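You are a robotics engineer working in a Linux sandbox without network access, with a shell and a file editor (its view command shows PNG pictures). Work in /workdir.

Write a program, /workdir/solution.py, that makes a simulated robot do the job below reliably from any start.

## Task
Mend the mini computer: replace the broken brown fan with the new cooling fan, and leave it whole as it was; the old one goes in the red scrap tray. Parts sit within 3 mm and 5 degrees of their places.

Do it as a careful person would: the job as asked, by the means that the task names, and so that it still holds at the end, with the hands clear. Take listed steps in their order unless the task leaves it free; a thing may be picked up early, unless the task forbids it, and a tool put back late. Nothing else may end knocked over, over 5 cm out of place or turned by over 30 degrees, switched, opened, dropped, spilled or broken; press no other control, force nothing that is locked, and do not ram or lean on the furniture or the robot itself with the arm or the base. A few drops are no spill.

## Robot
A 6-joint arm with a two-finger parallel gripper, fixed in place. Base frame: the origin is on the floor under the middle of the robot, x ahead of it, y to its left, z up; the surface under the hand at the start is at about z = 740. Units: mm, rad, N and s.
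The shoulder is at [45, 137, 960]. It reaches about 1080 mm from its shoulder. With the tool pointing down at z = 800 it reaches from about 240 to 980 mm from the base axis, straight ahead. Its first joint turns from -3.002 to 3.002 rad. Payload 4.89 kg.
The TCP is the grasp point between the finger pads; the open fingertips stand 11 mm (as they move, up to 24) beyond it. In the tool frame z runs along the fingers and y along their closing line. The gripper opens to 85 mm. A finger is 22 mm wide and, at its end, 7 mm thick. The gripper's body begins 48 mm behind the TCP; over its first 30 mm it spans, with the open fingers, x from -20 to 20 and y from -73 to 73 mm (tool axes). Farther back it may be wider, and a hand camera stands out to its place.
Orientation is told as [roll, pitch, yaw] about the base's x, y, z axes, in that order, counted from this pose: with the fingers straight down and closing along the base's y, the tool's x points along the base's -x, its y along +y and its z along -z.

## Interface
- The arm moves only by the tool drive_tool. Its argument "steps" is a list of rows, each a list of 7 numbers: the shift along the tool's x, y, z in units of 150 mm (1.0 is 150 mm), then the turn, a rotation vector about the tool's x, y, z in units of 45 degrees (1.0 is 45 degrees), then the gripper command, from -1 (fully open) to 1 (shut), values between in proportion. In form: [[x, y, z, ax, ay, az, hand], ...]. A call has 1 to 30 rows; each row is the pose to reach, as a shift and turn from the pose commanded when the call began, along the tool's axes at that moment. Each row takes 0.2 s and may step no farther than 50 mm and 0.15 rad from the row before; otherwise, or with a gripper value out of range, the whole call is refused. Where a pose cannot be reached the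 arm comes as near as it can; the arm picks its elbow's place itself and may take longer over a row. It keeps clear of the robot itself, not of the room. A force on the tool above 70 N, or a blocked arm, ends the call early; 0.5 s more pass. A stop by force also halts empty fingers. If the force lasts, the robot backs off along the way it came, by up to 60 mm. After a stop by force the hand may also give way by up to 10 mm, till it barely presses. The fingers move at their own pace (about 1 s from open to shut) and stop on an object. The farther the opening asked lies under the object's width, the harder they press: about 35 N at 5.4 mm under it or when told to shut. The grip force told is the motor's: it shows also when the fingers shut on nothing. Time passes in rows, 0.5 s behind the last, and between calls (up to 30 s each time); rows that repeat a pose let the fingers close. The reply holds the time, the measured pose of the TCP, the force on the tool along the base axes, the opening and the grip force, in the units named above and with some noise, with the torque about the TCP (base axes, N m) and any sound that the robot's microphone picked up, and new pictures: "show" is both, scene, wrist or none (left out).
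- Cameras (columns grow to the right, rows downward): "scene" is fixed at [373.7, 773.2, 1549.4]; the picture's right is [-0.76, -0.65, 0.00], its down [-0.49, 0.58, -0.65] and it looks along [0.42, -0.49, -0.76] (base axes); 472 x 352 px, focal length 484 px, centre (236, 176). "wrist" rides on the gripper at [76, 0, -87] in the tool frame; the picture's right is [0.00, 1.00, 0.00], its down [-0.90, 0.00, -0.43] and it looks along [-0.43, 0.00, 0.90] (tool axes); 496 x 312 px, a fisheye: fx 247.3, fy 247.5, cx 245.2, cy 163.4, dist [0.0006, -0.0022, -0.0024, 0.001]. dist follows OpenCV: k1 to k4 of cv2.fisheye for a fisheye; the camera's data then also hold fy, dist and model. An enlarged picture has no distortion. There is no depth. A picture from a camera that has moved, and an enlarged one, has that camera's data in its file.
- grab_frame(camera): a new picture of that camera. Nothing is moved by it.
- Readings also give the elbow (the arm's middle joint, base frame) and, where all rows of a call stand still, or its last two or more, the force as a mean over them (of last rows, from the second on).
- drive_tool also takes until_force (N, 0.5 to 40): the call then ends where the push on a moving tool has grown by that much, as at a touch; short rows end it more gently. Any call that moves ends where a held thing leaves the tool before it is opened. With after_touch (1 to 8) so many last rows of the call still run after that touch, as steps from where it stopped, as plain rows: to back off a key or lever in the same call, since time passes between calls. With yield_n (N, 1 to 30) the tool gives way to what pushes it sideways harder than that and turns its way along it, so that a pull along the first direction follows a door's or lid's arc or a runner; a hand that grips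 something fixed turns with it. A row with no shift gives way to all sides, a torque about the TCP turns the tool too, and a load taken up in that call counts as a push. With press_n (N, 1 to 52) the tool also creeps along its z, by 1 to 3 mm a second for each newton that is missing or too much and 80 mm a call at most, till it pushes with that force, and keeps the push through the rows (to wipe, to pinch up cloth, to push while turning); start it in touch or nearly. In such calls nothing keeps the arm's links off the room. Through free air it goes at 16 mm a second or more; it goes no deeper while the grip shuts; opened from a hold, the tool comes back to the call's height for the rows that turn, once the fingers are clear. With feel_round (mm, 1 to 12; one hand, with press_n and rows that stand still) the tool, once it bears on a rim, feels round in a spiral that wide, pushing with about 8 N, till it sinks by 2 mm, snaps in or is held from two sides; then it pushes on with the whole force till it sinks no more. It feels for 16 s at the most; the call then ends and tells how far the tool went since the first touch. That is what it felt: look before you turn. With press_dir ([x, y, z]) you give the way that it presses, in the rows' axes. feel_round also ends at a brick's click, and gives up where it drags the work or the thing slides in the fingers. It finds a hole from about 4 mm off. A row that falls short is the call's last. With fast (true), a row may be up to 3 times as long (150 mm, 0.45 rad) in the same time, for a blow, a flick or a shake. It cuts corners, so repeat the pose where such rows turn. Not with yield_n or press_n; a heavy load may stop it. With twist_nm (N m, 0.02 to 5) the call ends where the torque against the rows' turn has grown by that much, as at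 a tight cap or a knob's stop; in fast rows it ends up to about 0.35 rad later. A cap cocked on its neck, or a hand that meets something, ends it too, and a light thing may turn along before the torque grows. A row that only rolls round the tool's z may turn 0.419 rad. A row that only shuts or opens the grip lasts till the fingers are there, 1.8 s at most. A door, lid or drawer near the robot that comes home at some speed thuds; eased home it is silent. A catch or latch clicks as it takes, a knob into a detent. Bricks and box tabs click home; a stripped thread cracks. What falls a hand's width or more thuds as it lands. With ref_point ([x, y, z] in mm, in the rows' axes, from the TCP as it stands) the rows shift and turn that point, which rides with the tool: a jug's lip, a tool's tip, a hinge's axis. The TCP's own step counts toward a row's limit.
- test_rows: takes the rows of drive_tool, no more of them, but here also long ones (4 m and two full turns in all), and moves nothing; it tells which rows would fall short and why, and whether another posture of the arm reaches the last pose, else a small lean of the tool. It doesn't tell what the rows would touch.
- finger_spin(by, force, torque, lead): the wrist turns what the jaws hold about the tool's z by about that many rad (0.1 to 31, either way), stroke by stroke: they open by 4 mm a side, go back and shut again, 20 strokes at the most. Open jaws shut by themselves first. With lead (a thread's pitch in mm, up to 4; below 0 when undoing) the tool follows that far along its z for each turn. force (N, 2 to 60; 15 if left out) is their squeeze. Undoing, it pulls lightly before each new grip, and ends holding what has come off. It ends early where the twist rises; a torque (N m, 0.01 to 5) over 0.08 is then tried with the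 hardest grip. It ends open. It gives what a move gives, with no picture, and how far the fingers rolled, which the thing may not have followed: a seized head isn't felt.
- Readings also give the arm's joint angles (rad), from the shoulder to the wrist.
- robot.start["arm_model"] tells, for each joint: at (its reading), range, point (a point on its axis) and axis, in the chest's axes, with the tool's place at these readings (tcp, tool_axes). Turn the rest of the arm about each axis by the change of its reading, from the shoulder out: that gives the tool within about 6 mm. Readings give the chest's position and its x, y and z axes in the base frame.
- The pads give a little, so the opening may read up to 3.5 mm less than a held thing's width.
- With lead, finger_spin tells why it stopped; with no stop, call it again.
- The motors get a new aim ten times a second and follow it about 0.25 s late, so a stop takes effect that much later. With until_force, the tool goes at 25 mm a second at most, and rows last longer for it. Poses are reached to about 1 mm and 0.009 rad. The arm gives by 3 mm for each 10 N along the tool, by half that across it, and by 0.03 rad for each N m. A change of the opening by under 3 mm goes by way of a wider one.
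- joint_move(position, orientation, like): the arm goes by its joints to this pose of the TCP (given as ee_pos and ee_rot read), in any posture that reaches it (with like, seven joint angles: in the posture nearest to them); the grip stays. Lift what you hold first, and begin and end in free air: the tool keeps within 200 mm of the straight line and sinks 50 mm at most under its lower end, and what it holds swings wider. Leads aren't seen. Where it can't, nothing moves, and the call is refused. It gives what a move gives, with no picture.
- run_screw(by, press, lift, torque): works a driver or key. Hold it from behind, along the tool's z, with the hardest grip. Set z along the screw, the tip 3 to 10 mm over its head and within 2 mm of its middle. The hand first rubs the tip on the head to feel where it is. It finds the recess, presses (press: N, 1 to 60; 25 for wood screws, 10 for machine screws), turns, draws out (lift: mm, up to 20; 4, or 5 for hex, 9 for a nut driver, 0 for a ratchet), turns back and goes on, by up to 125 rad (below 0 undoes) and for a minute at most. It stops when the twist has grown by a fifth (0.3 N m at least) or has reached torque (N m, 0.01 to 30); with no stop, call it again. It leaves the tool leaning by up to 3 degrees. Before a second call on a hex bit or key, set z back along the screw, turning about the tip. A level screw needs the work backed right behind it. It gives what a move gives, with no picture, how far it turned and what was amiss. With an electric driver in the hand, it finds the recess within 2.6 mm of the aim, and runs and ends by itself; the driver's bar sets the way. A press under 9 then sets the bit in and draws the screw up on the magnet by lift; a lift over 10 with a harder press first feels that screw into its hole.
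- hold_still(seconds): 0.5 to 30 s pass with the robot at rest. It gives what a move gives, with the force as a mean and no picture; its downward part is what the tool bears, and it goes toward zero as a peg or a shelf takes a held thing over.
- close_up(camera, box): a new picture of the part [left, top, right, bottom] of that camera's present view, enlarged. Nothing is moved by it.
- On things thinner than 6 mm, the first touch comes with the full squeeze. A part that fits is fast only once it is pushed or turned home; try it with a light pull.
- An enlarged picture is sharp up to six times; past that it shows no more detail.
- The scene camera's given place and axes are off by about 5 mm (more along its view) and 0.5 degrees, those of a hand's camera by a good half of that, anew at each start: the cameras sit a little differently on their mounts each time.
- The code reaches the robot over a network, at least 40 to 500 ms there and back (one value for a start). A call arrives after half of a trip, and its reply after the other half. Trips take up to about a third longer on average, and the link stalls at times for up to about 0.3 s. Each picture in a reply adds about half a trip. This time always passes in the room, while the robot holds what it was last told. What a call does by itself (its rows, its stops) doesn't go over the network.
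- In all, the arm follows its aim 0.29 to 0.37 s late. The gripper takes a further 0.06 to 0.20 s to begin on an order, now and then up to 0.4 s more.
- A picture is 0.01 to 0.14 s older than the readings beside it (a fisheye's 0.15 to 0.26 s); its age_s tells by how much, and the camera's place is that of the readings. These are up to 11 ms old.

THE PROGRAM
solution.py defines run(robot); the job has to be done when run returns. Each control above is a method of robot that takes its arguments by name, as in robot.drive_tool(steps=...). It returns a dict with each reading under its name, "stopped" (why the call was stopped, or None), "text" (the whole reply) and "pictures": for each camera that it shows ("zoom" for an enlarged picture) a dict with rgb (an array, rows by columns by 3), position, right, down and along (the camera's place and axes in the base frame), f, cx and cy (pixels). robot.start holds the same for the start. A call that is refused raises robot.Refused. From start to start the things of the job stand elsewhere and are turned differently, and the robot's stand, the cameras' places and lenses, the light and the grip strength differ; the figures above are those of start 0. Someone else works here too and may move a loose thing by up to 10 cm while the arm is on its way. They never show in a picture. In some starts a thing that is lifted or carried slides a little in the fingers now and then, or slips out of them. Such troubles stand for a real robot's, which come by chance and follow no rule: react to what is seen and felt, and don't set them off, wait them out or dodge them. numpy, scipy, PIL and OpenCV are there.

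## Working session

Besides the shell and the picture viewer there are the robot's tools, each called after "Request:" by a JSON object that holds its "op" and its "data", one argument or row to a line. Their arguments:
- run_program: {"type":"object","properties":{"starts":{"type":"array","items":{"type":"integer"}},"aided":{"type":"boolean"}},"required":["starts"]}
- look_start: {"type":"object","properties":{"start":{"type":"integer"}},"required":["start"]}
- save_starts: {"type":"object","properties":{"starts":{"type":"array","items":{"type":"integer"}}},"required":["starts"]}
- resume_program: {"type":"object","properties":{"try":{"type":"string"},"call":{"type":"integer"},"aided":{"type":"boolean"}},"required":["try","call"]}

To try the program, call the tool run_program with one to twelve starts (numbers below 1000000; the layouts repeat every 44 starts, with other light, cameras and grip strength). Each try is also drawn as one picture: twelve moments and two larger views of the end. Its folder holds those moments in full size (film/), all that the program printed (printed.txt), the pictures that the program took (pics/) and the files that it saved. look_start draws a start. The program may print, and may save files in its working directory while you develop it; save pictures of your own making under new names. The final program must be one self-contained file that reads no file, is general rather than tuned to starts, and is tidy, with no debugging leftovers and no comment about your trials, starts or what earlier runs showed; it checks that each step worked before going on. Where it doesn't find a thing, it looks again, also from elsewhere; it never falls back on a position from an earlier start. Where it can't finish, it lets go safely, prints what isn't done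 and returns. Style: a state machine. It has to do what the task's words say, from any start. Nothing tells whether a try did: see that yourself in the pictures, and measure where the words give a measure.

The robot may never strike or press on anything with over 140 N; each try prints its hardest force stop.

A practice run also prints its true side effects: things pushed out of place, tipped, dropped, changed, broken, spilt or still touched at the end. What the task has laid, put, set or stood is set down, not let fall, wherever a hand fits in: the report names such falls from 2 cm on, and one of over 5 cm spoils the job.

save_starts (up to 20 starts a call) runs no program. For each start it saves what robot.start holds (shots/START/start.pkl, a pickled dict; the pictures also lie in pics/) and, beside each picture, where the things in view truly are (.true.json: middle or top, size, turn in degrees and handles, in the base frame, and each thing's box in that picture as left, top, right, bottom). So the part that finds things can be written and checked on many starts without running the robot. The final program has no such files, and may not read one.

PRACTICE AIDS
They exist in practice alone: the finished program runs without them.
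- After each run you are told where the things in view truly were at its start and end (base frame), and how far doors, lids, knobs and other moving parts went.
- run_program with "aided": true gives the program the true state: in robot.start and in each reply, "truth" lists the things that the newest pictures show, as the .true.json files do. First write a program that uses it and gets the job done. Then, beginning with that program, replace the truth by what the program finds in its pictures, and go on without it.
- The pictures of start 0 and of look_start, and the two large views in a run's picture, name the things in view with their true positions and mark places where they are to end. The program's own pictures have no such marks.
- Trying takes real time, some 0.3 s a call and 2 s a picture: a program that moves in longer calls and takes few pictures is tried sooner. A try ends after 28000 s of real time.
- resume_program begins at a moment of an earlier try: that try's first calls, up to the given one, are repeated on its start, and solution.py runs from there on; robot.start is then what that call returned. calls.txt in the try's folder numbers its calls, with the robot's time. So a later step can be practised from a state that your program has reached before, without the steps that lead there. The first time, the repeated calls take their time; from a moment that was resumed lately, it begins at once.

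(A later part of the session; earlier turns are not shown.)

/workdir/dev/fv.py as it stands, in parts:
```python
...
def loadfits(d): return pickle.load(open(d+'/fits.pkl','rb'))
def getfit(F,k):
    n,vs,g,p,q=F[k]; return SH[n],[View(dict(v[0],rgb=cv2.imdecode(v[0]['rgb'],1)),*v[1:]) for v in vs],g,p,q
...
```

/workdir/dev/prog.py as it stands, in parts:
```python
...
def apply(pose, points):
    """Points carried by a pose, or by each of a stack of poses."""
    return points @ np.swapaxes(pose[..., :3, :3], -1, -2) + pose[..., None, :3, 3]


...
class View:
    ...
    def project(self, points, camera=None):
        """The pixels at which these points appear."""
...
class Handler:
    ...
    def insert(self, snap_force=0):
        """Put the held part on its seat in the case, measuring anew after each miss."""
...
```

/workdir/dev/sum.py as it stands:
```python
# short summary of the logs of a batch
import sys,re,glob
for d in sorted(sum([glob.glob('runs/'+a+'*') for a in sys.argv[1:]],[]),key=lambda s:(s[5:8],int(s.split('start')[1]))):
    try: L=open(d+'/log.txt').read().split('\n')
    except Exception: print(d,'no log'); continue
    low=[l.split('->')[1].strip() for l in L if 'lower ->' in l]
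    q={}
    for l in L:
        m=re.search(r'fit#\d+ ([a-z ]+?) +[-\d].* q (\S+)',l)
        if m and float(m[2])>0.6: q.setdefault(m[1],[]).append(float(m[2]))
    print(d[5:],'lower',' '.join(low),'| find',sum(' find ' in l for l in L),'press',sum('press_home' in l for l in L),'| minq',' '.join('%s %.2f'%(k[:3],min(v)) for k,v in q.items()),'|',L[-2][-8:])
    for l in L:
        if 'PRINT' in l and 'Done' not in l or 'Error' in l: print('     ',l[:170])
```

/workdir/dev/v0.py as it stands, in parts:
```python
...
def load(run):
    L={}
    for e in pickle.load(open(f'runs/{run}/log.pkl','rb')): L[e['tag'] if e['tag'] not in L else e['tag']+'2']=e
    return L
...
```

```bash
cd /workdir && awk '$1>225' runs/021_start107/log.txt | grep -v attitude | cut -c1-170 | head -120
```

```text
 229.9 c98        drive   420.1  429.1  770.0 yaw  -27.2 tilt  0.2 err [ 0.1 -0.7  0. ] F [-1.0, -0.5, 0.6] o 28.8  
 229.9 c99     fit#35 clip   420.0  429.5  747.1 yaw  -27.1 tilt  0.5 q 0.93 e0.90 6d
 232.7 c100       drive   420.1  429.1  770.0 yaw  -27.2 tilt  0.2 err [ 0.1 -0.7  0. ] F [0.2, -0.4, -0.8] o 12.8  
 235.3 c101       drive   420.0  429.7  784.4 yaw  -27.2 tilt  0.2 err [ 0.  -0.1  0.4] F [0.0, 0.6, 1.0] o 12.8  
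 237.8 c102       drive   419.7  429.4  845.8 yaw  -27.2 tilt  0.2 err [-0.3 -0.4 -0.3] F [-0.5, -1.4, -0.3] o 12.8  
 237.8 c103    fit#36 clip   419.6  429.9  823.3 yaw  -27.0 tilt  0.3 q 0.93 e0.91 6d
 237.8 c103   in hand True [ -0.3   0.4 -22.5] [-0.4  0.3  0.2]
 237.8 c103 insert
 241.4 c104       drive   512.8  435.6  846.3 yaw  -27.7 tilt  0.3 err [-94.7  -4.9   0.3] F [-0.9, -0.6, 0.9] o 0.0  stopped in row 9: the held thing left the tool; the 
 242.7 c105   TROUBLE stopped in row 9: the held thing left the tool; the commanded pose is now the measured one
 242.7 c105 PRINT Trouble with the step to put the clip back: stopped in row 9: the held thing left the tool; the commanded pose is now the measured one
 242.7 c105 recover
 242.7 c105 let_go
 244.5 c106       drive   512.5  436.0  845.9 yaw  -27.7 tilt  0.2 err [-0.3  0.4 -0.4] F [0.6, 0.1, 0.6] o 29.0  
 247.0 c107       drive   512.5  435.8  871.7 yaw  -27.7 tilt  0.2 err [-0.2  0.3  0.4] F [0.2, -0.2, -0.5] o 29.0  
 248.2 c108 fit_clip
 248.2 c108 locate clip
 248.2 c108 study clip
 252.3 c109       drive   512.1  476.2 1020.5 yaw  -85.5 tilt  0.1 err [ 0.5 -0.3  0.5] F [0.3, 0.2, 0.3] o 29.0  
 259.1 c111       drive   478.8  415.8 1020.1 yaw   31.5 tilt  0.1 err [0.3 0.3 0.1] F [0.0, -0.4, 1.0] o 29.0  
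 266.0 c113       drive   548.2  417.9 1020.1 yaw  148.8 tilt  0.2 err [0.3 0.2 0.1] F [0.1, 0.3, 0.4] o 29.0  
 266.0 c114    fit#37 clip   433.0  430.8  746.6 yaw  -26.7 tilt  2.2 q 0.89 FALLEN 150.0 12s
 280.5 c115       drive   469.0  415.0 1019.8 yaw  152.3 tilt  0.2 err [-0.5  0.6 -0.2] F [-0.4, 0.7, -0.3] o 29.0  
 287.3 c117       drive   400.7  408.2 1019.9 yaw   35.6 tilt  0.0 err [ 0.2  0.6 -0.1] F [-0.9, 0.2, -0.7] o 29.0  
 294.1 c119       drive   429.0  470.7 1019.9 yaw  -81.5 tilt  0.2 err [-0.4  0.  -0.1] F [0.0, -0.1, -0.1] o 29.0  
 294.1 c120    fit#38 clip   433.1  430.8  746.0 yaw  -26.6 tilt  1.0 q 0.88 FALLEN 25.0 11s
 294.1 c120 pick clip
 310.3 c121       drive   432.0  429.7  852.7 yaw  -26.7 tilt  0.2 err [-1.1 -1.1  0.7] F [-0.6, 0.0, -0.6] o 29.0  
 317.0 c122       drive   433.0  431.4  770.5 yaw  -26.7 tilt  0.2 err [-0.1  0.6  0.5] F [-0.4, 0.0, 0.1] o 29.0  
 317.0 c123    fit#39 clip   433.7  431.3  746.0 yaw  -27.5 tilt  1.2 q 0.00 e0.00 6d
 317.0 c123   TROUBLE the clip is no longer between the fingers
 317.0 c123 PRINT Trouble with the step to put the clip back: the clip is no longer between the fingers
 317.0 c123 recover
 317.0 c123 let_go
 320.6 c124       drive   434.3  431.5  794.3 yaw  -26.7 tilt  0.2 err [ 1.2  0.7 -0.7] F [-0.1, -0.5, -0.3] o 29.0  
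 322.0 c125 fit_clip
 322.0 c125 locate clip
 322.0 c125   grip w 13 rel tilt 0   439.4  427.7  770.0 yaw  -26.6 tilt  0.0 cost 1.1
 324.4 c126       drive   434.1  431.4  852.1 yaw  -26.7 tilt  0.2 err [-0.2 -0.1  0.1] F [-0.8, -0.3, 0.6] o 29.0  
 326.3 c127       drive   439.2  427.2  852.0 yaw  -26.7 tilt  0.2 err [-0.2 -0.5  0. ] F [-0.4, -0.4, 0.1] o 29.0  
 326.3 c128    fit#40 clip   432.9  430.9  747.5 yaw  -26.6 tilt  0.0 q 0.00 e0.00 
 326.3 c128 find clip
 331.5 c129       drive   407.3  401.4 1019.8 yaw   34.5 tilt  0.3 err [ 0.3  0.8 -0.2] F [-0.3, 0.9, 0.1] o 29.0  
 331.5 c129 scan clip wrist
 331.5 c131    fit#41 clip   411.0  375.5  747.5 yaw  158.3 tilt  0.0 q 0.91 e0.88 
 337.9 c132       drive   410.4  375.3  851.7 yaw  -21.5 tilt  0.2 err [-0.6 -0.2 -0.3] F [0.0, -0.8, 0.0] o 29.0  
 337.9 c133    fit#42 clip   411.3  376.3  747.5 yaw  -21.8 tilt  0.0 q 0.94 e0.92 
 337.9 c133 pick clip
 345.9 c134       drive   411.2  376.5  770.5 yaw  -21.5 tilt  0.2 err [-0.1  0.2  0.5] F [-1.2, 0.7, -0.9] o 29.0  
 345.9 c135    fit#43 clip   411.7  375.8  746.8 yaw  -21.7 tilt  0.6 q 0.93 e0.90 6d
 348.7 c136       drive   411.2  376.5  770.6 yaw  -22.0 tilt  0.2 err [-0.1  0.2  0.6] F [0.6, -0.4, 0.1] o 12.6  
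 351.4 c137       drive   411.4  376.7  783.9 yaw  -22.0 tilt  0.2 err [ 0.1  0.4 -0.1] F [-0.6, -0.4, -0.8] o 12.6  
 353.8 c138       drive   411.1  376.1  847.6 yaw  -22.0 tilt  0.2 err [-0.2 -0.2  0.9] F [0.2, 0.5, -0.3] o 12.6  
 353.8 c139    fit#44 clip   411.7  376.1  824.6 yaw  -21.8 tilt  0.3 q 0.90 e0.88 6d
 353.8 c139   in hand True [  0.4   0.2 -23. ] [-0.3  0.2  0.2]
 353.8 c139 insert
 359.2 c140       drive   606.5  438.3  846.5 yaw  -27.4 tilt  0.2 err [-0.5 -2.7 -0. ] F [0.0, 0.6, -0.6] o 12.6  
 359.2 c141    fit#45 case   607.9  441.1  770.0 yaw -117.4 tilt  0.0 q 0.83 e0.80 
 359.2 c142    fit#46 clip   606.6  438.5  823.8 yaw  -27.2 tilt  0.7 q 0.85 e0.78 6d
 359.2 c142   in hand True [ -0.    0.1 -22.7] [0.5 0.5 0.2]
 364.4 c143       drive   607.5  441.5  825.0 yaw  -27.4 tilt  0.3 err [-0.3  0.3 -0.2] F [0.4, 0.1, -0.9] o 12.6  
 368.5 c144       drive   607.5  440.8  811.8 yaw  -27.4 tilt  0.4 err [-0.3 -0.4 17.4] F [1.0, -0.1, 1.0] o 12.6 snap stopped in row 16: the force on the tool changed by
 368.5 c144   lower -> 0.6
 371.5 c145       drive   607.5  440.8  811.8 yaw  -27.4 tilt  0.3 err [-0.3 -0.4 24.6] F [-1.2, 0.6, 1.2] o 12.6  stopped in row 11: the force on the tool changed by as 
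 371.5 c145   lower -> 0.6
 371.5 c145 let_go
 373.2 c146       drive   607.5  439.9  811.6 yaw  -27.4 tilt  0.9 err [-0.3 -1.3 -0.2] F [0.2, -0.1, -0.7] o 28.7  
 375.7 c147       drive   608.0  441.0  836.0 yaw  -27.4 tilt  0.9 err [ 0.3 -0.5 -0.8] F [0.2, 0.0, 0.0] o 28.7  
 377.0 c148 fit_clip
 377.0 c148 locate clip
 379.0 c149       drive   607.7  440.9  851.9 yaw  -27.4 tilt  0.9 err [-0.3 -0.1 -0.1] F [0.4, -0.5, 0.1] o 28.7  
 380.9 c150       drive   607.8  441.0  852.1 yaw  -27.4 tilt  0.3 err [-0.1 -0.1  0.1] F [-0.6, 0.3, -0.4] o 28.7  
 380.9 c151    fit#47 clip   607.9  440.9  788.5 yaw  -27.2 tilt  0.0 q 0.84 e0.77 
 380.9 c151 close_lid
 380.9 c151 locate case
 380.9 c152    fit#48 case   607.5  440.9  770.0 yaw -117.5 tilt  0.0 q 0.85 e0.82 
 380.9 c152 locate lid
 388.5 c153       drive   489.5  239.9  852.6 yaw   62.6 tilt  0.2 err [ 0.2 -0.8  0.6] F [-0.4, 0.0, 0.7] o 28.7  
 388.5 c154    fit#49 lid   489.2  240.7  752.0 yaw   62.6 tilt  0.0 q 0.97 e0.96 
 388.5 c154 pick lid
 391.4 c155       drive   489.5  239.9  852.6 yaw   62.6 tilt  0.2 err [ 0.2 -0.8  0.6] F [-0.5, -0.1, -0.2] o 55.8  
 397.6 c156       drive   489.5  240.5  775.5 yaw   62.6 tilt  0.2 err [ 0.3 -0.2  0.4] F [0.4, 0.2, -0.9] o 55.8  
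 397.6 c157    fit#50 lid   489.4  240.9  752.1 yaw   62.6 tilt  0.1 q 0.98 e0.98 6d
 401.0 c158       drive   489.4  240.6  775.7 yaw   62.6 tilt  0.3 err [ 0.2 -0.1  0.6] F [-0.2, 0.3, 1.4] o 39.9  
 403.6 c159       drive   488.3  241.2  789.3 yaw   62.6 tilt  0.2 err [-0.9  0.5  0.2] F [-0.3, -0.3, -1.1] o 39.9  
 406.1 c160       drive   489.3  240.6  852.7 yaw   62.6 tilt  0.2 err [ 0.1 -0.1  0.6] F [-0.2, 0.0, -0.9] o 39.9  
 406.1 c161    fit#51 lid   490.1  240.6  828.9 yaw   62.7 tilt  0.1 q 0.97 e0.96 6d
 406.1 c161   in hand True [  0.3  -0.8 -23.8] [-0.2  0.1  0.1]
 406.1 c161 insert
 411.7 c162       drive   606.7  439.5  851.4 yaw   62.5 tilt  0.3 err [-0.1 -1.4 -0.4] F [0.0, 0.2, -0.8] o 39.9  
 411.7 c163    fit#52 lid   607.6  439.6  827.7 yaw   62.7 tilt  0.3 q 0.96 e0.94 6d
 411.7 c163   in hand True [  0.5  -0.9 -23.7] [-0.   0.1  0.2]
 414.9 c164       drive   606.8  440.5  842.6 yaw   62.5 tilt  0.1 err [ 0.3 -0.3 -0.1] F [0.4, 0.1, -0.3] o 39.9  
 419.0 c165       drive   607.4  440.7  830.0 yaw   62.4 tilt  0.1 err [ 0.9 -0.1 18.1] F [-0.1, -0.2, 0.6] o 39.9  stopped in row 16: the force on the tool changed by as
 419.0 c165   lower -> 1.3
 421.8 c166       drive   607.2  440.7  828.8 yaw   62.4 tilt  0.2 err [ 0.7 -0.1 24.1] F [1.7, 0.4, -0.5] o 39.9 snap stopped in row 9: the force on the tool changed by 
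 421.8 c166   lower -> 0.1
 421.8 c166 let_go
 423.5 c167       drive   607.2  440.8  828.8 yaw   62.4 tilt  0.1 err [ 0.7 -0.   0. ] F [0.4, 0.7, -0.1] o 56.3  
 426.0 c168       drive   606.6  441.1  853.7 yaw   62.4 tilt  0.1 err [ 0.1  0.3 -0.1] F [-0.4, -0.1, -0.2] o 56.3  
 427.2 c169 close_lid
 427.2 c169 locate lid
 429.1 c170       drive   606.2  440.8  855.8 yaw   62.4 tilt  0.1 err [-0.4 -0.3  0.1] F [-0.7, 0.5, -0.1] o 56.3  
 429.1 c171    fit#53 lid   608.1  440.9  805.0 yaw   62.6 tilt  0.0 q 0.98 e0.97 
 429.1 c171 inspect
 429.1 c171 locate old fan
 436.0 c172       drive   877.7  202.1  855.8 yaw  -32.8 tilt  0.1 err [ 0.  -1.   0.2] F [-0.4, 0.1, -0.2] o 56.3  
 436.0 c173    fit#54 old fan   878.6  202.6  751.5 yaw -123.0 tilt  0.0 q 0.90 e0.92 
 436.0 c173 locate tray
 436.0 c174    fit#55 tray   877.7  203.0  752.5 yaw   56.7 tilt  0.0 q 0.95 e0.93 
 442.2 c175       drive   593.7  132.8 1019.7 yaw   -0.1 tilt  0.2 err [-0.1  0.2 -0.3] F [0.6, -0.8, 0.3] o 56.3  
 444.1 c176       drive   593.7  132.8 1019.7 yaw   -0.1 tilt  0.2 err [-0.1  0.2 -0.3] F [0.6, 0.9, 0.4] o 84.9  
 444.1 c176 PRINT Done: the new fan is in, the computer is closed and the old fan is in the tray.
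 444.1 c176 cpu 56
```

```bash
cd /workdir && awk '$1>140 && $1<330' runs/021_start108/log.txt | grep -v attitude | cut -c1-170 | head -100; grep -h "fit#.* tray" runs/021_*/log.txt | awk '{print $(NF-1), $0}' | sort | head -20 | cut -c1-140
```

```text
 142.6 c62        drive   730.4  546.8  789.4 yaw   49.7 tilt  0.2 err [-0.6  0.  -0.4] F [-0.6, -0.5, -0.4] o 65.9  
 142.6 c63     fit#23 old fan   731.0  546.6  773.6 yaw  -40.1 tilt  0.1 q 0.96 e0.93 6d
 146.5 c64        drive   730.9  546.4  789.8 yaw   49.7 tilt  0.3 err [-0.1 -0.4  0. ] F [0.5, -0.2, -0.4] o 50.1  
 149.2 c65        drive   731.2  546.8  803.9 yaw   49.7 tilt  0.3 err [0.2 0.  0.1] F [0.3, 0.2, -0.5] o 50.1  
 151.6 c66        drive   731.0  546.7  839.6 yaw   49.7 tilt  0.3 err [-0.  -0.1 -0.3] F [-0.1, -0.2, -0.1] o 50.1  
 151.6 c67     fit#24 old fan   730.5  547.6  822.7 yaw  -40.1 tilt  0.2 q 0.96 e0.93 6d
 151.6 c67    in hand True [  0.4   1.  -16.8] [  0.4   0.2 -89.9]
 157.3 c68        drive   592.1  310.6  841.0 yaw   93.6 tilt  0.4 err [18.9 33.1  0.6] F [0.2, 0.9, 0.0] o 0.1  stopped in row 18: the held thing left the tool; the comm
 158.6 c69    TROUBLE stopped in row 18: the held thing left the tool; the commanded pose is now the measured one
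 158.6 c69  PRINT Trouble with the step to put the old fan in the tray: stopped in row 18: the held thing left the tool; the commanded pose is now the measured one
 158.6 c69  recover
 158.6 c69  let_go
 161.0 c70        drive   592.2  311.0  840.8 yaw   93.5 tilt  0.4 err [ 0.1  0.4 -0.2] F [1.0, -0.2, 0.2] o 65.9  
 163.7 c71        drive   592.2  310.9  865.8 yaw   93.5 tilt  0.4 err [ 0.3  0.4 -0.2] F [-0.2, -1.1, 0.0] o 65.9  
 165.0 c72  scrap_old_fan
 165.0 c72  locate old fan
 166.9 c73        drive   592.2  310.9  870.8 yaw   93.5 tilt  0.4 err [0.  0.  0.4] F [-0.2, -0.8, -0.2] o 65.9  
 166.9 c73  study old fan
 172.4 c74        drive   595.8  330.5  945.6 yaw   -2.9 tilt  0.4 err [-0.3 -0.2  0.4] F [0.3, -0.3, -0.1] o 65.9  
 178.0 c75        drive   599.6  350.3 1019.5 yaw  -99.3 tilt  0.4 err [-0.3 -0.1 -0.5] F [0.1, -0.2, 0.0] o 65.9  
 185.0 c77        drive   552.6  298.7 1019.9 yaw   17.6 tilt  0.2 err [-0.6 -0.4 -0.1] F [0.4, -0.6, -0.7] o 65.9  
 192.0 c79        drive   621.1  285.0 1019.5 yaw  135.0 tilt  0.2 err [ 0.   0.3 -0.5] F [1.0, 0.3, -0.5] o 65.9  
 192.0 c80     fit#25 old fan   633.4  382.1  747.7 yaw  171.0 tilt  5.3 q 0.83 FALLEN 150.0 16s
 211.2 c81        drive   664.4  358.5 1019.7 yaw  140.0 tilt  0.3 err [-0.9  0.6 -0.3] F [0.3, -0.3, 0.3] o 65.9  
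 218.3 c83        drive   596.2  367.4 1019.9 yaw   22.6 tilt  0.2 err [-0.2  0.6 -0.1] F [-0.3, 0.3, 0.3] o 65.9  
 225.3 c85        drive   639.3  421.5 1020.2 yaw  -95.1 tilt  0.2 err [ 0.4 -0.3  0.2] F [-0.2, -0.2, -0.4] o 65.9  
 225.3 c86     fit#26 old fan   633.4  382.5  746.9 yaw  171.1 tilt  0.3 q 0.93 FALLEN 25.0 16s
 225.3 c86  locate tray
 247.8 c87        drive   605.4  350.0  937.1 yaw    2.3 tilt  0.2 err [-0.4  0.3  1.1] F [0.4, 0.6, 0.3] o 65.9  
 253.4 c88        drive   572.6  277.6  852.4 yaw   98.8 tilt  0.3 err [-0.1 -0.1  0.4] F [0.8, -0.3, -0.4] o 65.9  
 253.4 c89     fit#27 tray   573.1  277.8  752.5 yaw    8.8 tilt  0.0 q 0.92 e0.88 
 253.4 c89  pick old fan
 257.1 c90        drive   632.4  382.0  851.5 yaw   81.2 tilt  0.3 err [-1.  -0.5 -0.5] F [-0.1, -0.6, 0.0] o 65.9  
 264.1 c91        drive   633.3  382.3  763.4 yaw   81.3 tilt  0.3 err [-0.1 -0.2 -0.4] F [-0.4, 0.7, 0.1] o 65.9  
 264.1 c92     fit#28 old fan   633.4  382.1  747.8 yaw   -8.9 tilt  0.2 q 0.95 e0.95 6d
 267.9 c93        drive   633.3  382.3  763.7 yaw   81.3 tilt  0.3 err [-0.1 -0.2 -0.1] F [0.6, 0.1, 1.0] o 50.0  
 270.6 c94        drive   632.8  382.9  777.3 yaw   81.3 tilt  0.2 err [-0.6  0.4 -0.5] F [0.0, 0.1, 0.2] o 50.0  
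 273.1 c95        drive   633.7  382.2  839.3 yaw   81.3 tilt  0.3 err [ 0.3 -0.3 -0.5] F [0.1, -0.2, 0.0] o 50.0  
 273.1 c96     fit#29 old fan   632.8  381.7  818.0 yaw   -8.7 tilt  1.4 q 0.95 e0.92 6d
 273.1 c96    in hand True [ -0.5   0.8 -21.3] [  1.2  -1.4 -90. ]
 276.4 c97        drive   634.0  382.4  845.1 yaw   81.3 tilt  0.2 err [ 0.6 -0.1 -0.4] F [0.3, 0.3, -0.4] o 50.0  
 281.1 c98        drive   576.1  277.4  844.4 yaw    8.9 tilt  1.7 err [-0.3  0.1 -0.4] F [-0.2, -0.1, 0.1] o 50.0  
 281.1 c99     fit#30 old fan   573.7  278.3  822.8 yaw  -81.1 tilt  0.1 q 0.98 e0.96 6d
 281.1 c99    in hand True [ -1.6   1.2 -21.7] [  1.2  -1.2 -89.9]
 288.7 c100       drive   576.2  276.7  773.0 yaw    8.9 tilt  1.7 err [ 0.8 -0.2 14.3] F [0.3, 0.1, 1.1] o 50.0  stopped in row 27: the force on the tool changed by as m
 288.7 c100   lower -> -0.1
 288.7 c100 let_go
 290.4 c101       drive   575.8  277.7  773.1 yaw    8.9 tilt  1.7 err [0.3 0.7 0.1] F [0.2, 0.2, 0.5] o 66.2  
 293.0 c102       drive   576.7  277.1  798.0 yaw    8.9 tilt  1.7 err [0.5 0.1 0. ] F [-0.5, 1.0, -0.6] o 66.2  
 294.3 c103 scrap_old_fan
 294.3 c103 locate old fan
 296.9 c104       drive   575.8  276.7  852.3 yaw    8.9 tilt  1.7 err [-0.9 -0.4  0.3] F [-0.7, 0.0, 0.4] o 66.2  
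 302.2 c105       drive   573.0  277.5  852.3 yaw  -81.3 tilt  0.1 err [-0.1 -0.3  0.3] F [-0.1, 0.8, 0.5] o 66.2  
 302.2 c106    fit#31 old fan   574.1  277.9  751.5 yaw  -81.1 tilt  0.0 q 0.88 e0.95 
 302.2 c106 locate tray
 308.8 c107       drive   573.1  277.5  852.0 yaw    8.7 tilt  0.0 err [ 0.  -0.3  0. ] F [-0.3, -0.5, 0.1] o 66.2  
 314.1 c108       drive   573.1  277.6  851.4 yaw   98.6 tilt  0.1 err [ 0.  -0.2 -0.6] F [0.9, -0.3, 0.0] o 66.2  
 314.1 c109    fit#32 tray   572.8  277.7  752.5 yaw    8.9 tilt  0.0 q 0.89 e0.85 
 314.1 c109 fit_new_fan
 314.1 c109 locate new fan
 322.2 c110       drive   744.2  266.9  851.8 yaw  -31.9 tilt  0.2 err [ 0.4  0.4 -0.2] F [0.7, 0.2, -0.1] o 66.2  
 322.2 c111    fit#33 new fan   741.8  269.5  747.5 yaw   57.9 tilt  0.0 q 0.92 e0.92 
 322.2 c111 pick new fan
 325.7 c112       drive   742.1  269.3  851.8 yaw  -31.9 tilt  0.2 err [ 0.3 -0.2 -0.2] F [0.4, 0.1, -0.1] o 66.2  
0.23    0.0 c5      fit#3 tray   169.0 -894.6  753.4 yaw  160.8 tilt  0.0 q 0.23 e0.14 
0.38    0.0 c4      fit#2 tray   749.4  178.1  763.6 yaw   92.6 tilt  0.0 q 0.38 e0.23 
0.39    0.0 c4      fit#2 tray   211.9 -913.3  753.3 yaw  137.2 tilt  0.0 q 0.39 e0.47 
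0.46    0.0 c4      fit#2 tray   689.2   91.1  752.7 yaw   87.9 tilt  0.0 q 0.46 e0.30 
0.61    0.0 c3      fit#1 tray   755.2  161.8  754.9 yaw  102.3 tilt  0.0 q 0.61 e0.45 
0.64    0.0 c3      fit#1 tray   723.3 -156.8  759.0 yaw   24.2 tilt  0.0 q 0.64 e0.49 
0.69    0.0 c3      fit#1 tray   667.1   79.0  755.1 yaw   74.7 tilt  0.0 q 0.69 e0.69 
0.74    0.0 c3      fit#1 tray   670.5  314.2  751.7 yaw  111.3 tilt  0.0 q 0.74 e0.63 
0.77    0.0 c3      fit#1 tray   813.9  283.1  747.7 yaw   36.1 tilt  0.0 q 0.77 e0.67 
0.79  124.9 c59     fit#22 tray   879.0  202.4  752.5 yaw   56.8 tilt  0.0 q 0.79 e0.70 
0.80  104.0 c59     fit#22 tray   621.9  173.5  752.5 yaw   81.3 tilt  0.0 q 0.80 e0.71 
0.84  107.3 c65     fit#28 tray   686.6  163.3  752.5 yaw   39.0 tilt  0.0 q 0.84 e0.77 
0.85   11.3 c10     fit#6 tray   588.0  287.1  758.2 yaw  146.6 tilt  0.0 q 0.85 e0.79 
0.85  132.1 c61     fit#24 tray   658.8  168.7  752.5 yaw   66.1 tilt  0.0 q 0.85 e0.78 
0.87    0.0 c3      fit#1 tray   580.6  283.2  754.2 yaw  146.7 tilt  0.0 q 0.87 e0.81 
0.87    0.0 c3      fit#1 tray   626.3  158.5  739.8 yaw   81.4 tilt  0.0 q 0.87 e0.82 
0.87  115.0 c60     fit#22 tray   669.7  310.0  752.5 yaw  111.0 tilt  0.0 q 0.87 e0.81 
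0.87  132.3 c62     fit#24 tray   810.3  266.3  752.5 yaw   36.4 tilt  0.0 q 0.87 e0.81 
0.88    0.0 c3      fit#1 tray   573.1  265.4  743.0 yaw    8.2 tilt  0.0 q 0.88 e0.88 
0.88  174.7 c79     fit#29 tray   810.4  266.3  752.5 yaw   36.4 tilt  0.0 q 0.88 e0.83 
```

Request:
{"op": "run_program", "data": {
  "starts": [112,113,114,115,116,117,118,119,120,121,122,123]
}}

```text
start 112: the program ran to its end; ended at 306 s after 142 calls; force stops 0; side effects: none; picture: runs/022_start112/film.png
truly, at the start (base frame, mm): mini computer case middle [703.0, 641.0, 770.0], turned -64.0 degrees; cooling fan middle [653.0, 454.0, 747.0], turned 67.0 degrees; vented lid middle [703.0, 641.0, 805.0], turned -64.0 degrees; red scrap tray top [596.0, 267.0, 744.0], turned -122.0 degrees; red scrap tray middle [596.0, 267.0, 752.0], turned -122.0 degrees
truly, at the end (base frame, mm): mini computer case middle [703.0, 641.0, 770.0], turned -64.0 degrees; vented lid middle [703.0, 641.0, 805.0], turned -64.0 degrees; broken brown fan middle [594.0, 268.0, 751.0], turned -121.0 degrees; red scrap tray top [596.0, 267.0, 744.0], turned -122.0 degrees; red scrap tray middle [596.0, 267.0, 752.0], turned -122.0 degrees
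Done: the new fan is in, the computer is closed and the old fan is in the tray.

start 113: the program ran to its end; ended at 293 s after 148 calls; force stops 0; side effects: none; picture: runs/022_start113/film.png
truly, at the start (base frame, mm): mini computer case middle [723.0, 575.0, 770.0], turned -79.0 degrees; cooling fan middle [720.0, 417.0, 747.0], turned -82.0 degrees; vented lid middle [723.0, 575.0, 805.0], turned -79.0 degrees; red scrap tray top [774.0, 198.0, 744.0], turned -85.0 degrees
truly, at the end (base frame, mm): mini computer case middle [723.0, 575.0, 770.0], turned -79.0 degrees; vented lid middle [723.0, 575.0, 805.0], turned -79.0 degrees; broken brown fan middle [775.0, 199.0, 751.0], turned -85.0 degrees; red scrap tray top [774.0, 198.0, 744.0], turned -85.0 degrees; red scrap tray middle [774.0, 198.0, 752.0], turned -85.0 degrees
Done: the new fan is in, the computer is closed and the old fan is in the tray.

start 114: the program ran to its end; ended at 368 s after 147 calls; force stops 0; side effects: none; picture: runs/022_start114/film.png
truly, at the start (base frame, mm): mini computer case middle [599.0, 487.0, 770.0], turned -148.0 degrees; cooling fan middle [650.0, 315.0, 747.0], turned -157.0 degrees; vented lid middle [599.0, 487.0, 805.0], turned -148.0 degrees; red scrap tray top [502.0, 230.0, 744.0], turned -90.0 degrees; red scrap tray middle [502.0, 230.0, 752.0], turned -90.0 degrees
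truly, at the end (base frame, mm): mini computer case middle [599.0, 487.0, 770.0], turned -148.0 degrees; vented lid middle [599.0, 487.0, 805.0], turned -148.0 degrees; broken brown fan middle [504.0, 230.0, 751.0], turned -91.0 degrees; red scrap tray top [502.0, 230.0, 744.0], turned -90.0 degrees; red scrap tray middle [502.0, 230.0, 752.0], turned -90.0 degrees
Done: the new fan is in, the computer is closed and the old fan is in the tray.

start 115: the program ran to its end; ended at 278 s after 146 calls; force stops 0; side effects: none; picture: runs/022_start115/film.png
truly, at the start (base frame, mm): mini computer case middle [766.0, 413.0, 770.0], turned -108.0 degrees; cooling fan middle [621.0, 562.0, 747.0], turned 147.0 degrees; vented lid middle [766.0, 413.0, 805.0], turned -108.0 degrees; red scrap tray top [653.0, 150.0, 744.0], turned -121.0 degrees
truly, at the end (base frame, mm): mini computer case middle [765.0, 413.0, 770.0], turned -108.0 degrees; vented lid middle [765.0, 413.0, 805.0], turned -108.0 degrees; broken brown fan middle [656.0, 149.0, 751.0], turned -120.0 degrees; red scrap tray top [653.0, 150.0, 744.0], turned -121.0 degrees; red scrap tray middle [653.0, 150.0, 752.0], turned -121.0 degrees
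Done: the new fan is in, the computer is closed and the old fan is in the tray.

start 116: the program ran to its end; ended at 447 s after 182 calls; force stops 0; side effects: none; picture: runs/022_start116/film.png
truly, at the start (base frame, mm): mini computer case middle [913.0, -27.0, 770.0], turned -131.0 degrees; cooling fan middle [749.0, -137.0, 747.0], turned 124.0 degrees; vented lid middle [913.0, -27.0, 805.0], turned -131.0 degrees; red scrap tray top [735.0, -375.0, 744.0], turned -127.0 degrees
truly, at the end (base frame, mm): mini computer case middle [913.0, -27.0, 770.0], turned -131.0 degrees; vented lid middle [913.0, -27.0, 805.0], turned -131.0 degrees; broken brown fan middle [736.0, -375.0, 751.0], turned -128.0 degrees; red scrap tray top [735.0, -375.0, 744.0], turned -127.0 degrees; red scrap tray middle [735.0, -375.0, 752.0], turned -127.0 degrees
Trouble with the step to put the lid back: the lid is no longer between the fingers
Trouble with the step to put the lid back: stopped in row 7: the held thing left the tool; the commanded pose is now the measured 
Done: the new fan is in, the computer is closed and the old fan is in the tray.

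start 117: the program ran to its end; ended at 292 s after 147 calls; force stops 0; side effects: none; picture: runs/022_start117/film.png
truly, at the start (base frame, mm): mini computer case middle [577.0, 497.0, 770.0], turned -150.0 degrees; cooling fan middle [715.0, 316.0, 747.0], turned 119.0 degrees; vented lid middle [577.0, 497.0, 805.0], turned -150.0 degrees; red scrap tray top [789.0, 488.0, 744.0], turned 61.0 degrees
truly, at the end (base frame, mm): mini computer case middle [577.0, 497.0, 770.0], turned -150.0 degrees; vented lid middle [577.0, 497.0, 805.0], turned -150.0 degrees; broken brown fan middle [786.0, 490.0, 751.0], turned 61.0 degrees; red scrap tray top [789.0, 488.0, 744.0], turned 61.0 degrees; red scrap tray middle [789.0, 488.0, 752.0], turned 61.0 degrees
Done: the new fan is in, the computer is closed and the old fan is in the tray.

start 118: the program ran to its end; ended at 278 s after 139 calls; force stops 0; side effects: none; picture: runs/022_start118/film.png
truly, at the start (base frame, mm): mini computer case middle [747.0, 378.0, 770.0], turned -61.0 degrees; cooling fan middle [686.0, 209.0, 747.0], turned -161.0 degrees; vented lid middle [747.0, 378.0, 805.0], turned -61.0 degrees; red scrap tray top [718.0, 47.0, 744.0], turned -127.0 degrees
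truly, at the end (base frame, mm): mini computer case middle [747.0, 378.0, 770.0], turned -61.0 degrees; vented lid middle [747.0, 378.0, 805.0], turned -61.0 degrees; broken brown fan middle [718.0, 46.0, 751.0], turned -127.0 degrees; red scrap tray top [718.0, 47.0, 744.0], turned -127.0 degrees; red scrap tray middle [718.0, 47.0, 752.0], turned -127.0 degrees
Done: the new fan is in, the computer is closed and the old fan is in the tray.

start 119: the program ran to its end; ended at 302 s after 140 calls; force stops 0; side effects: none; picture: runs/022_start119/film.png
truly, at the start (base frame, mm): mini computer case middle [550.0, 435.0, 770.0], turned -40.0 degrees; cooling fan middle [763.0, 261.0, 747.0], turned 90.0 degrees; vented lid middle [550.0, 435.0, 805.0], turned -40.0 degrees; red scrap tray top [629.0, 131.0, 744.0], turned -54.0 degrees; red scrap tray middle [629.0, 131.0, 752.0], turned -54.0 degrees
truly, at the end (base frame, mm): mini computer case middle [550.0, 435.0, 770.0], turned -40.0 degrees; vented lid middle [550.0, 435.0, 805.0], turned -40.0 degrees; broken brown fan middle [631.0, 132.0, 751.0], turned -54.0 degrees; red scrap tray top [629.0, 131.0, 744.0], turned -54.0 degrees; red scrap tray middle [629.0, 131.0, 752.0], turned -54.0 degrees
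Done: the new fan is in, the computer is closed and the old fan is in the tray.

start 120: the program ran to its end; ended at 289 s after 144 calls; force stops 0; side effects: none; picture: runs/022_start120/film.png
truly, at the start (base frame, mm): mini computer case middle [617.0, 540.0, 770.0], turned -70.0 degrees; cooling fan middle [645.0, 340.0, 747.0], turned 153.0 degrees; vented lid middle [617.0, 540.0, 805.0], turned -70.0 degrees; red scrap tray top [710.0, 196.0, 744.0], turned -80.0 degrees; red scrap tray middle [710.0, 196.0, 752.0], turned -80.0 degrees
truly, at the end (base frame, mm): mini computer case middle [617.0, 540.0, 770.0], turned -70.0 degrees; vented lid middle [617.0, 540.0, 805.0], turned -70.0 degrees; broken brown fan middle [712.0, 196.0, 751.0], turned -80.0 degrees; red scrap tray top [710.0, 196.0, 744.0], turned -80.0 degrees; red scrap tray middle [710.0, 196.0, 752.0], turned -80.0 degrees
Done: the new fan is in, the computer is closed and the old fan is in the tray.

start 121: the program ran to its end; ended at 304 s after 144 calls; force stops 0; side effects: none; picture: runs/022_start121/film.png
truly, at the start (base frame, mm): mini computer case middle [604.0, 620.0, 770.0], turned -97.0 degrees; cooling fan middle [766.0, 478.0, 747.0], turned 166.0 degrees; vented lid middle [604.0, 620.0, 805.0], turned -97.0 degrees; red scrap tray top [605.0, 332.0, 744.0], turned -98.0 degrees; red scrap tray middle [605.0, 332.0, 752.0], turned -98.0 degrees
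truly, at the end (base frame, mm): mini computer case middle [604.0, 620.0, 770.0], turned -97.0 degrees; vented lid middle [604.0, 620.0, 805.0], turned -97.0 degrees; broken brown fan middle [607.0, 333.0, 751.0], turned -98.0 degrees; red scrap tray top [605.0, 332.0, 744.0], turned -98.0 degrees; red scrap tray middle [605.0, 332.0, 752.0], turned -98.0 degrees
Done: the new fan is in, the computer is closed and the old fan is in the tray.

start 122: the program ran to its end; ended at 266 s after 142 calls; force stops 0; side effects: none; picture: runs/022_start122/film.png
truly, at the start (base frame, mm): mini computer case middle [640.0, 602.0, 770.0], turned -95.0 degrees; cooling fan middle [724.0, 374.0, 747.0], turned 100.0 degrees; vented lid middle [640.0, 602.0, 805.0], turned -95.0 degrees; red scrap tray top [590.0, 393.0, 744.0], turned -23.0 degrees; red scrap tray middle [590.0, 393.0, 752.0], turned -23.0 degrees; computer leaflet middle [919.0, 483.0, 873.0], turned -75.0 degrees
truly, at the end (base frame, mm): mini computer case middle [640.0, 602.0, 770.0], turned -95.0 degrees; vented lid middle [640.0, 602.0, 805.0], turned -95.0 degrees; broken brown fan middle [590.0, 394.0, 751.0], turned -23.0 degrees; red scrap tray top [590.0, 393.0, 744.0], turned -23.0 degrees; red scrap tray middle [590.0, 393.0, 752.0], turned -23.0 degrees
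Done: the new fan is in, the computer is closed and the old fan is in the tray.

start 123: the program ran to its end; ended at 283 s after 145 calls; force stops 0; side effects: none; picture: runs/022_start123/film.png
truly, at the start (base frame, mm): mini computer case middle [779.0, 432.0, 770.0], turned -90.0 degrees; cooling fan middle [636.0, 359.0, 747.0], turned 16.0 degrees; vented lid middle [779.0, 432.0, 805.0], turned -90.0 degrees; red scrap tray top [717.0, 151.0, 744.0], turned -102.0 degrees
truly, at the end (base frame, mm): mini computer case middle [778.0, 432.0, 770.0], turned -90.0 degrees; vented lid middle [778.0, 432.0, 805.0], turned -90.0 degrees; broken brown fan middle [717.0, 150.0, 751.0], turned -102.0 degrees; red scrap tray top [717.0, 151.0, 744.0], turned -102.0 degrees; red scrap tray middle [717.0, 151.0, 752.0], turned -102.0 degrees
Done: the new fan is in, the computer is closed and the old fan is in the tray.
```

```bash
cd /workdir && python3 dev/sum.py 022_ && cat dev/fv.py && cat shots/0/pics/*scene*.true.json | head -80
```

```text
022_start112 lower 0.2 -0.5 -0.3 -0.2 0.5 0.3 1.6 0.1 | find 0 press 0 | minq lid 0.89 tra 0.83 new 0.91 cas 0.79 cli 0.80 old 0.89 | 2 cpu 28
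022_start113 lower -0.2 0.2 -0.2 0.1 0.2 0.2 5.0 1.4 0.3 | find 0 press 0 | minq lid 0.95 tra 0.78 new 0.89 cas 0.83 cli 0.87 old 0.95 | 8 cpu 27
022_start114 lower 0.6 -0.0 0.1 -0.5 0.3 0.3 0.9 0.0 | find 0 press 0 | minq lid 0.95 tra 0.73 new 0.91 cas 0.83 cli 0.76 old 0.90 | 7 cpu 27
022_start115 lower -0.2 -0.3 -0.2 -0.5 0.0 -0.1 1.5 0.0 | find 0 press 0 | minq lid 0.96 tra 0.75 new 0.87 cas 0.84 cli 0.85 old 0.88 | 6 cpu 30
022_start116 lower 0.0 -0.1 0.3 -0.2 0.2 0.2 1.5 0.2 | find 1 press 0 | minq lid 0.94 tra 0.71 new 0.91 cas 0.82 cli 0.87 old 0.92 | 2 cpu 40
       281.1 c124 PRINT Trouble with the step to put the lid back: the lid is no longer between the fingers
       330.5 c142 PRINT Trouble with the step to put the lid back: stopped in row 7: the held thing left the tool; the commanded pose is now the measured one
022_start117 lower -0.2 -0.1 0.3 -0.1 0.5 0.5 1.5 0.4 | find 0 press 0 | minq lid 0.93 tra 0.62 new 0.76 cas 0.85 cli 0.72 old 0.88 | 7 cpu 28
022_start118 lower -0.2 0.1 -0.0 0.2 0.7 0.7 1.3 -0.2 | find 0 press 0 | minq lid 0.94 tra 0.87 new 0.82 cas 0.86 cli 0.87 old 0.88 | 9 cpu 26
022_start119 lower -0.2 0.0 -0.1 -0.3 0.3 0.3 1.2 0.0 | find 0 press 0 | minq lid 0.95 tra 0.80 new 0.89 cas 0.84 cli 0.85 old 0.91 | 0 cpu 26
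022_start120 lower -0.2 0.1 0.0 -0.3 0.2 0.2 1.6 0.2 | find 0 press 0 | minq lid 0.90 tra 0.86 new 0.89 cas 0.81 cli 0.85 old 0.92 | 4 cpu 28
022_start121 lower 0.1 -0.3 -0.0 -0.1 0.4 0.3 1.5 0.2 | find 0 press 0 | minq lid 0.96 tra 0.84 new 0.91 cas 0.82 cli 0.86 old 0.93 | 4 cpu 29
022_start122 lower 0.8 -0.1 -0.2 0.2 0.5 0.5 1.4 0.3 | find 0 press 0 | minq lid 0.89 tra 0.93 new 0.92 cas 0.83 cli 0.85 old 0.86 | 2 cpu 27
022_start123 lower 0.2 -0.3 -0.4 -0.0 0.3 0.3 1.3 0.3 | find 0 press 0 | minq lid 0.92 tra 0.79 new 0.90 cas 0.82 cli 0.82 old 0.90 | 5 cpu 27
# usage: fv.py rundir fit# [fit# ...]   -> dev/s.png
import sys,pickle; sys.path.insert(0,'dev')
from tl import *
SH={s.name:s for s in (CASE,LID,CLIP,TRAY,OLD_FAN,NEW_FAN)}
def loadfits(d): return pickle.load(open(d+'/fits.pkl','rb'))
def getfit(F,k):
    n,vs,g,p,q=F[k]; return SH[n],[View(dict(v[0],rgb=cv2.imdecode(v[0]['rgb'],1)),*v[1:]) for v in vs],g,p,q
def shares(sh,vs,p): return share_of(v.edge_tally(sh,p,.3) for v in vs),colour_score(sh,vs,p)
if __name__=='__main__':
    F=loadfits(sys.argv[1]); ims=[]
    for k in map(int,sys.argv[2:]):
        sh,vs,g,p,q=getfit(F,k)
        for v in vs: ims.append(draw(v,sh,p,'#%d q %.2f e %.2f c %.2f'%(k,q,*shares(sh,[v],p))))
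    sheet(ims,min(len(ims),3 if len(ims)!=4 else 2))
{"time_s": 0.0, "things": [{"name": "mini computer case", "centre": [781.0, 527.0, 770.0], "size": [160.0, 140.0, 60.0], "yaw": -123.0, "tilt": 0, "foot_top_z": [740.0, 800.0], "box": [118, 271, 212, 309]}, {"name": "cooling fan", "centre": [688.0, 366.0, 747.0], "size": [50.0, 50.0, 15.0], "yaw": -113.0, "tilt": 0, "foot_top_z": [740.0, 755.0], "box": [237, 218, 272, 251]}, {"name": "vented lid", "centre": [781.0, 527.0, 805.0], "size": [160.0, 140.0, 24.0], "yaw": -123.0, "tilt": 0, "foot_top_z": [793.0, 817.0], "box": [108, 207, 210, 294]}, {"name": "red scrap tray", "top": [765.0, 236.0, 744.0], "size": [120.0, 100.0], "yaw": 76.0}, {"name": "red scrap tray", "centre": [765.0, 236.0, 752.0], "size": [130.0, 110.0, 25.0], "yaw": 76.0, "tilt": 0, "foot_top_z": [740.0, 765.0], "box": [228, 144, 303, 206]}]}
```

```bash
cd /workdir && cat > dev/inside.py <<'E'
# the last picture of the open case (clip on) of each run, in one sheet
import sys,glob,pickle,cv2,numpy as np
tiles=[]
for d in sorted(sum([glob.glob('runs/'+a+'*') for a in sys.argv[1:]],[]),key=lambda s:(s[5:8],int(s.split('start')[1]))):
    F=pickle.load(open(d+'/fits.pkl','rb'))
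    f=[x for x in F if x[0]=='case'][-1]
    im=cv2.imdecode(f[1][0][0]['rgb'],1)[...,::-1]
    s=min(320/im.shape[1],240/im.shape[0]); im=cv2.resize(im,None,fx=s,fy=s,interpolation=cv2.INTER_AREA)
    im=(255*(im/255.)**0.7).astype(np.uint8)
    t=np.zeros((240,320,3),np.uint8); t[:im.shape[0],:im.shape[1]]=im
    cv2.putText(t,d.split('start')[1],(4,18),0,0.6,(0,255,255),2); tiles.append(t)
while len(tiles)%4: tiles.append(np.zeros_like(tiles[0]))
cv2.imwrite('dev/s.png',np.vstack([np.hstack(tiles[i:i+4]) for i in range(0,len(tiles),4)]))
E
python3 dev/inside.py 021_ 022_
```

```text
(no output)
```

View /workdir/dev/s.png

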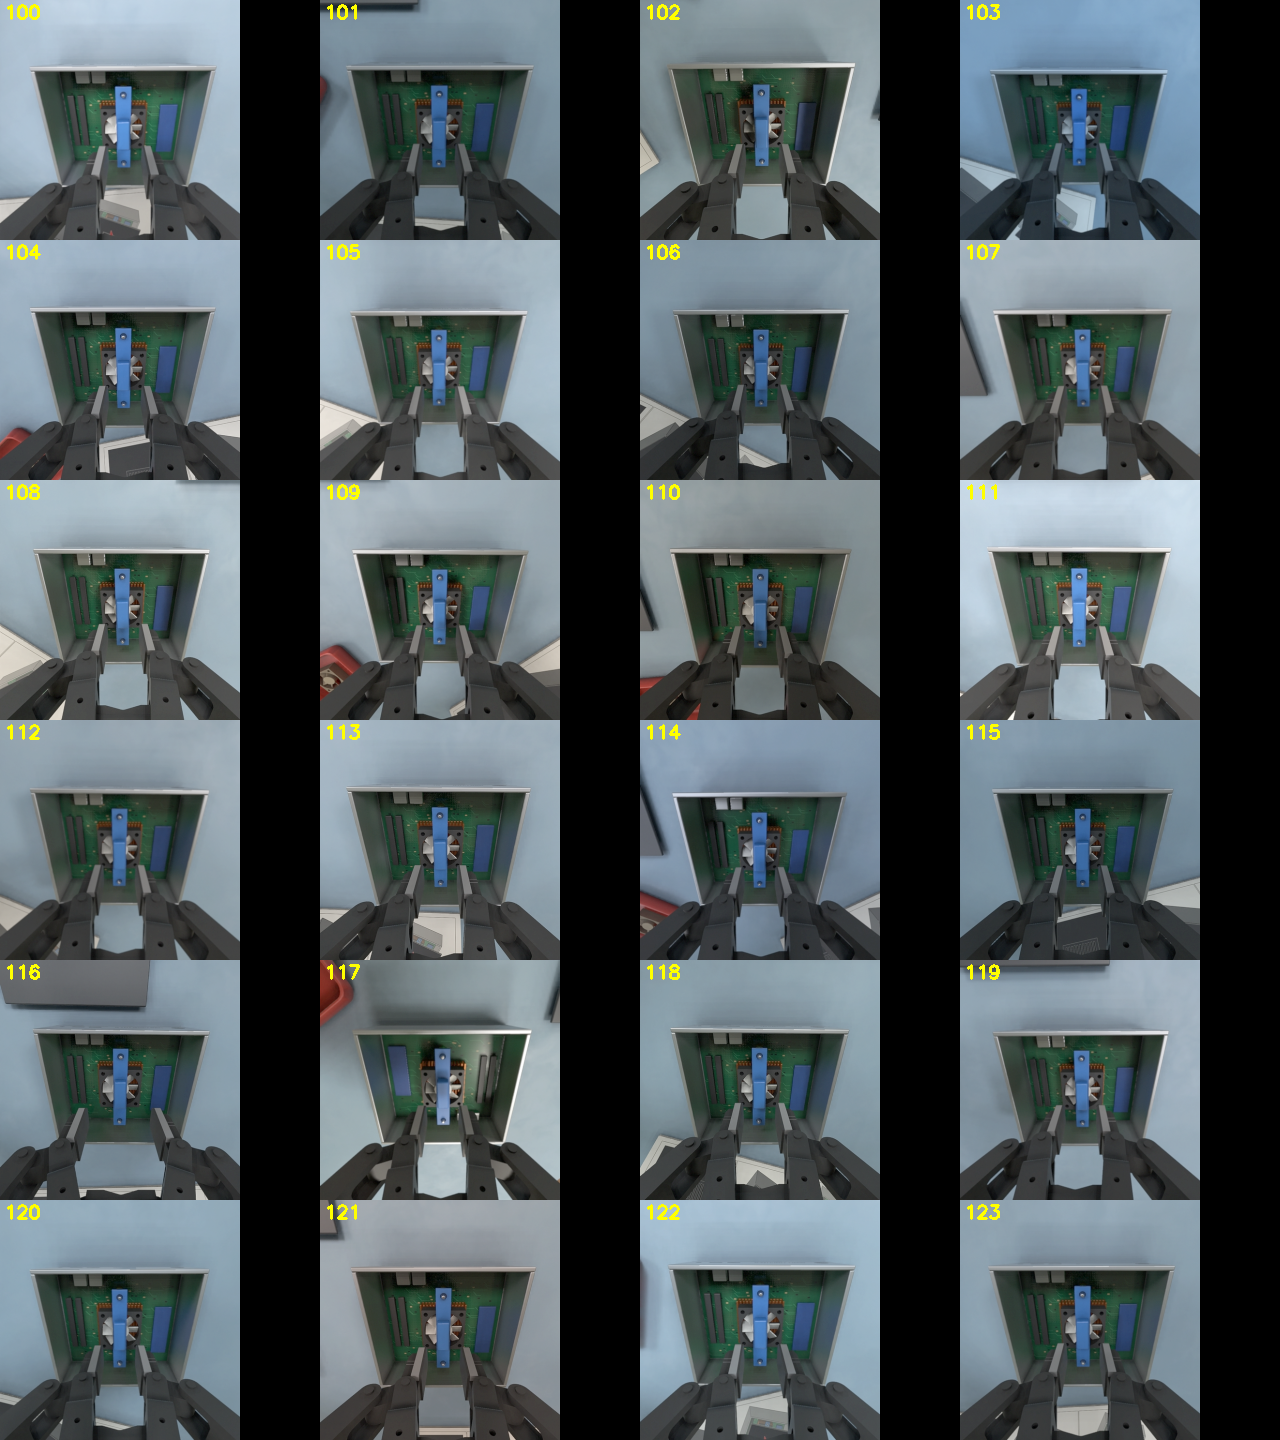

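```bash
cd /workdir && cat > dev/fanturn.py <<'E'
# the old and the new fan on the seat, rectified in the case's frame
import sys,glob; sys.path.insert(0,'dev')
from fv import *
tiles=[]
for d in ['runs/021_start100','runs/021_start101','runs/021_start102','runs/021_start104','runs/022_start117']:
    F=loadfits(d); row=[]
    case=[f for f in F if f[0]=='case' and f[4]>.72][-1][3]
    for name,pick in (('old fan',0),('new fan',-1)):
        k=[i for i,f in enumerate(F) if f[0]==name and f[4]>.72 and abs(f[3][2,3]-773.5)<2][pick]
        sh,vs,g,p,q=getfit(F,k)
        a=np.linspace(-32,32,256); X,Y=np.meshgrid(a,-a)
        px=vs[0].project(apply(case,np.c_[X.ravel(),Y.ravel(),np.full(X.size,11.)])).reshape(256,256,2).astype(np.float32)
        im=cv2.remap(vs[0].picture['rgb'],px,None,cv2.INTER_LINEAR)
        row.append((255*(im[...,::-1]/255.)**0.7).astype(np.uint8))
    tiles.append(np.vstack(row))
cv2.imwrite('dev/s.png',np.hstack(tiles))
E
python3 dev/fanturn.py
```

```text
(no output)
```

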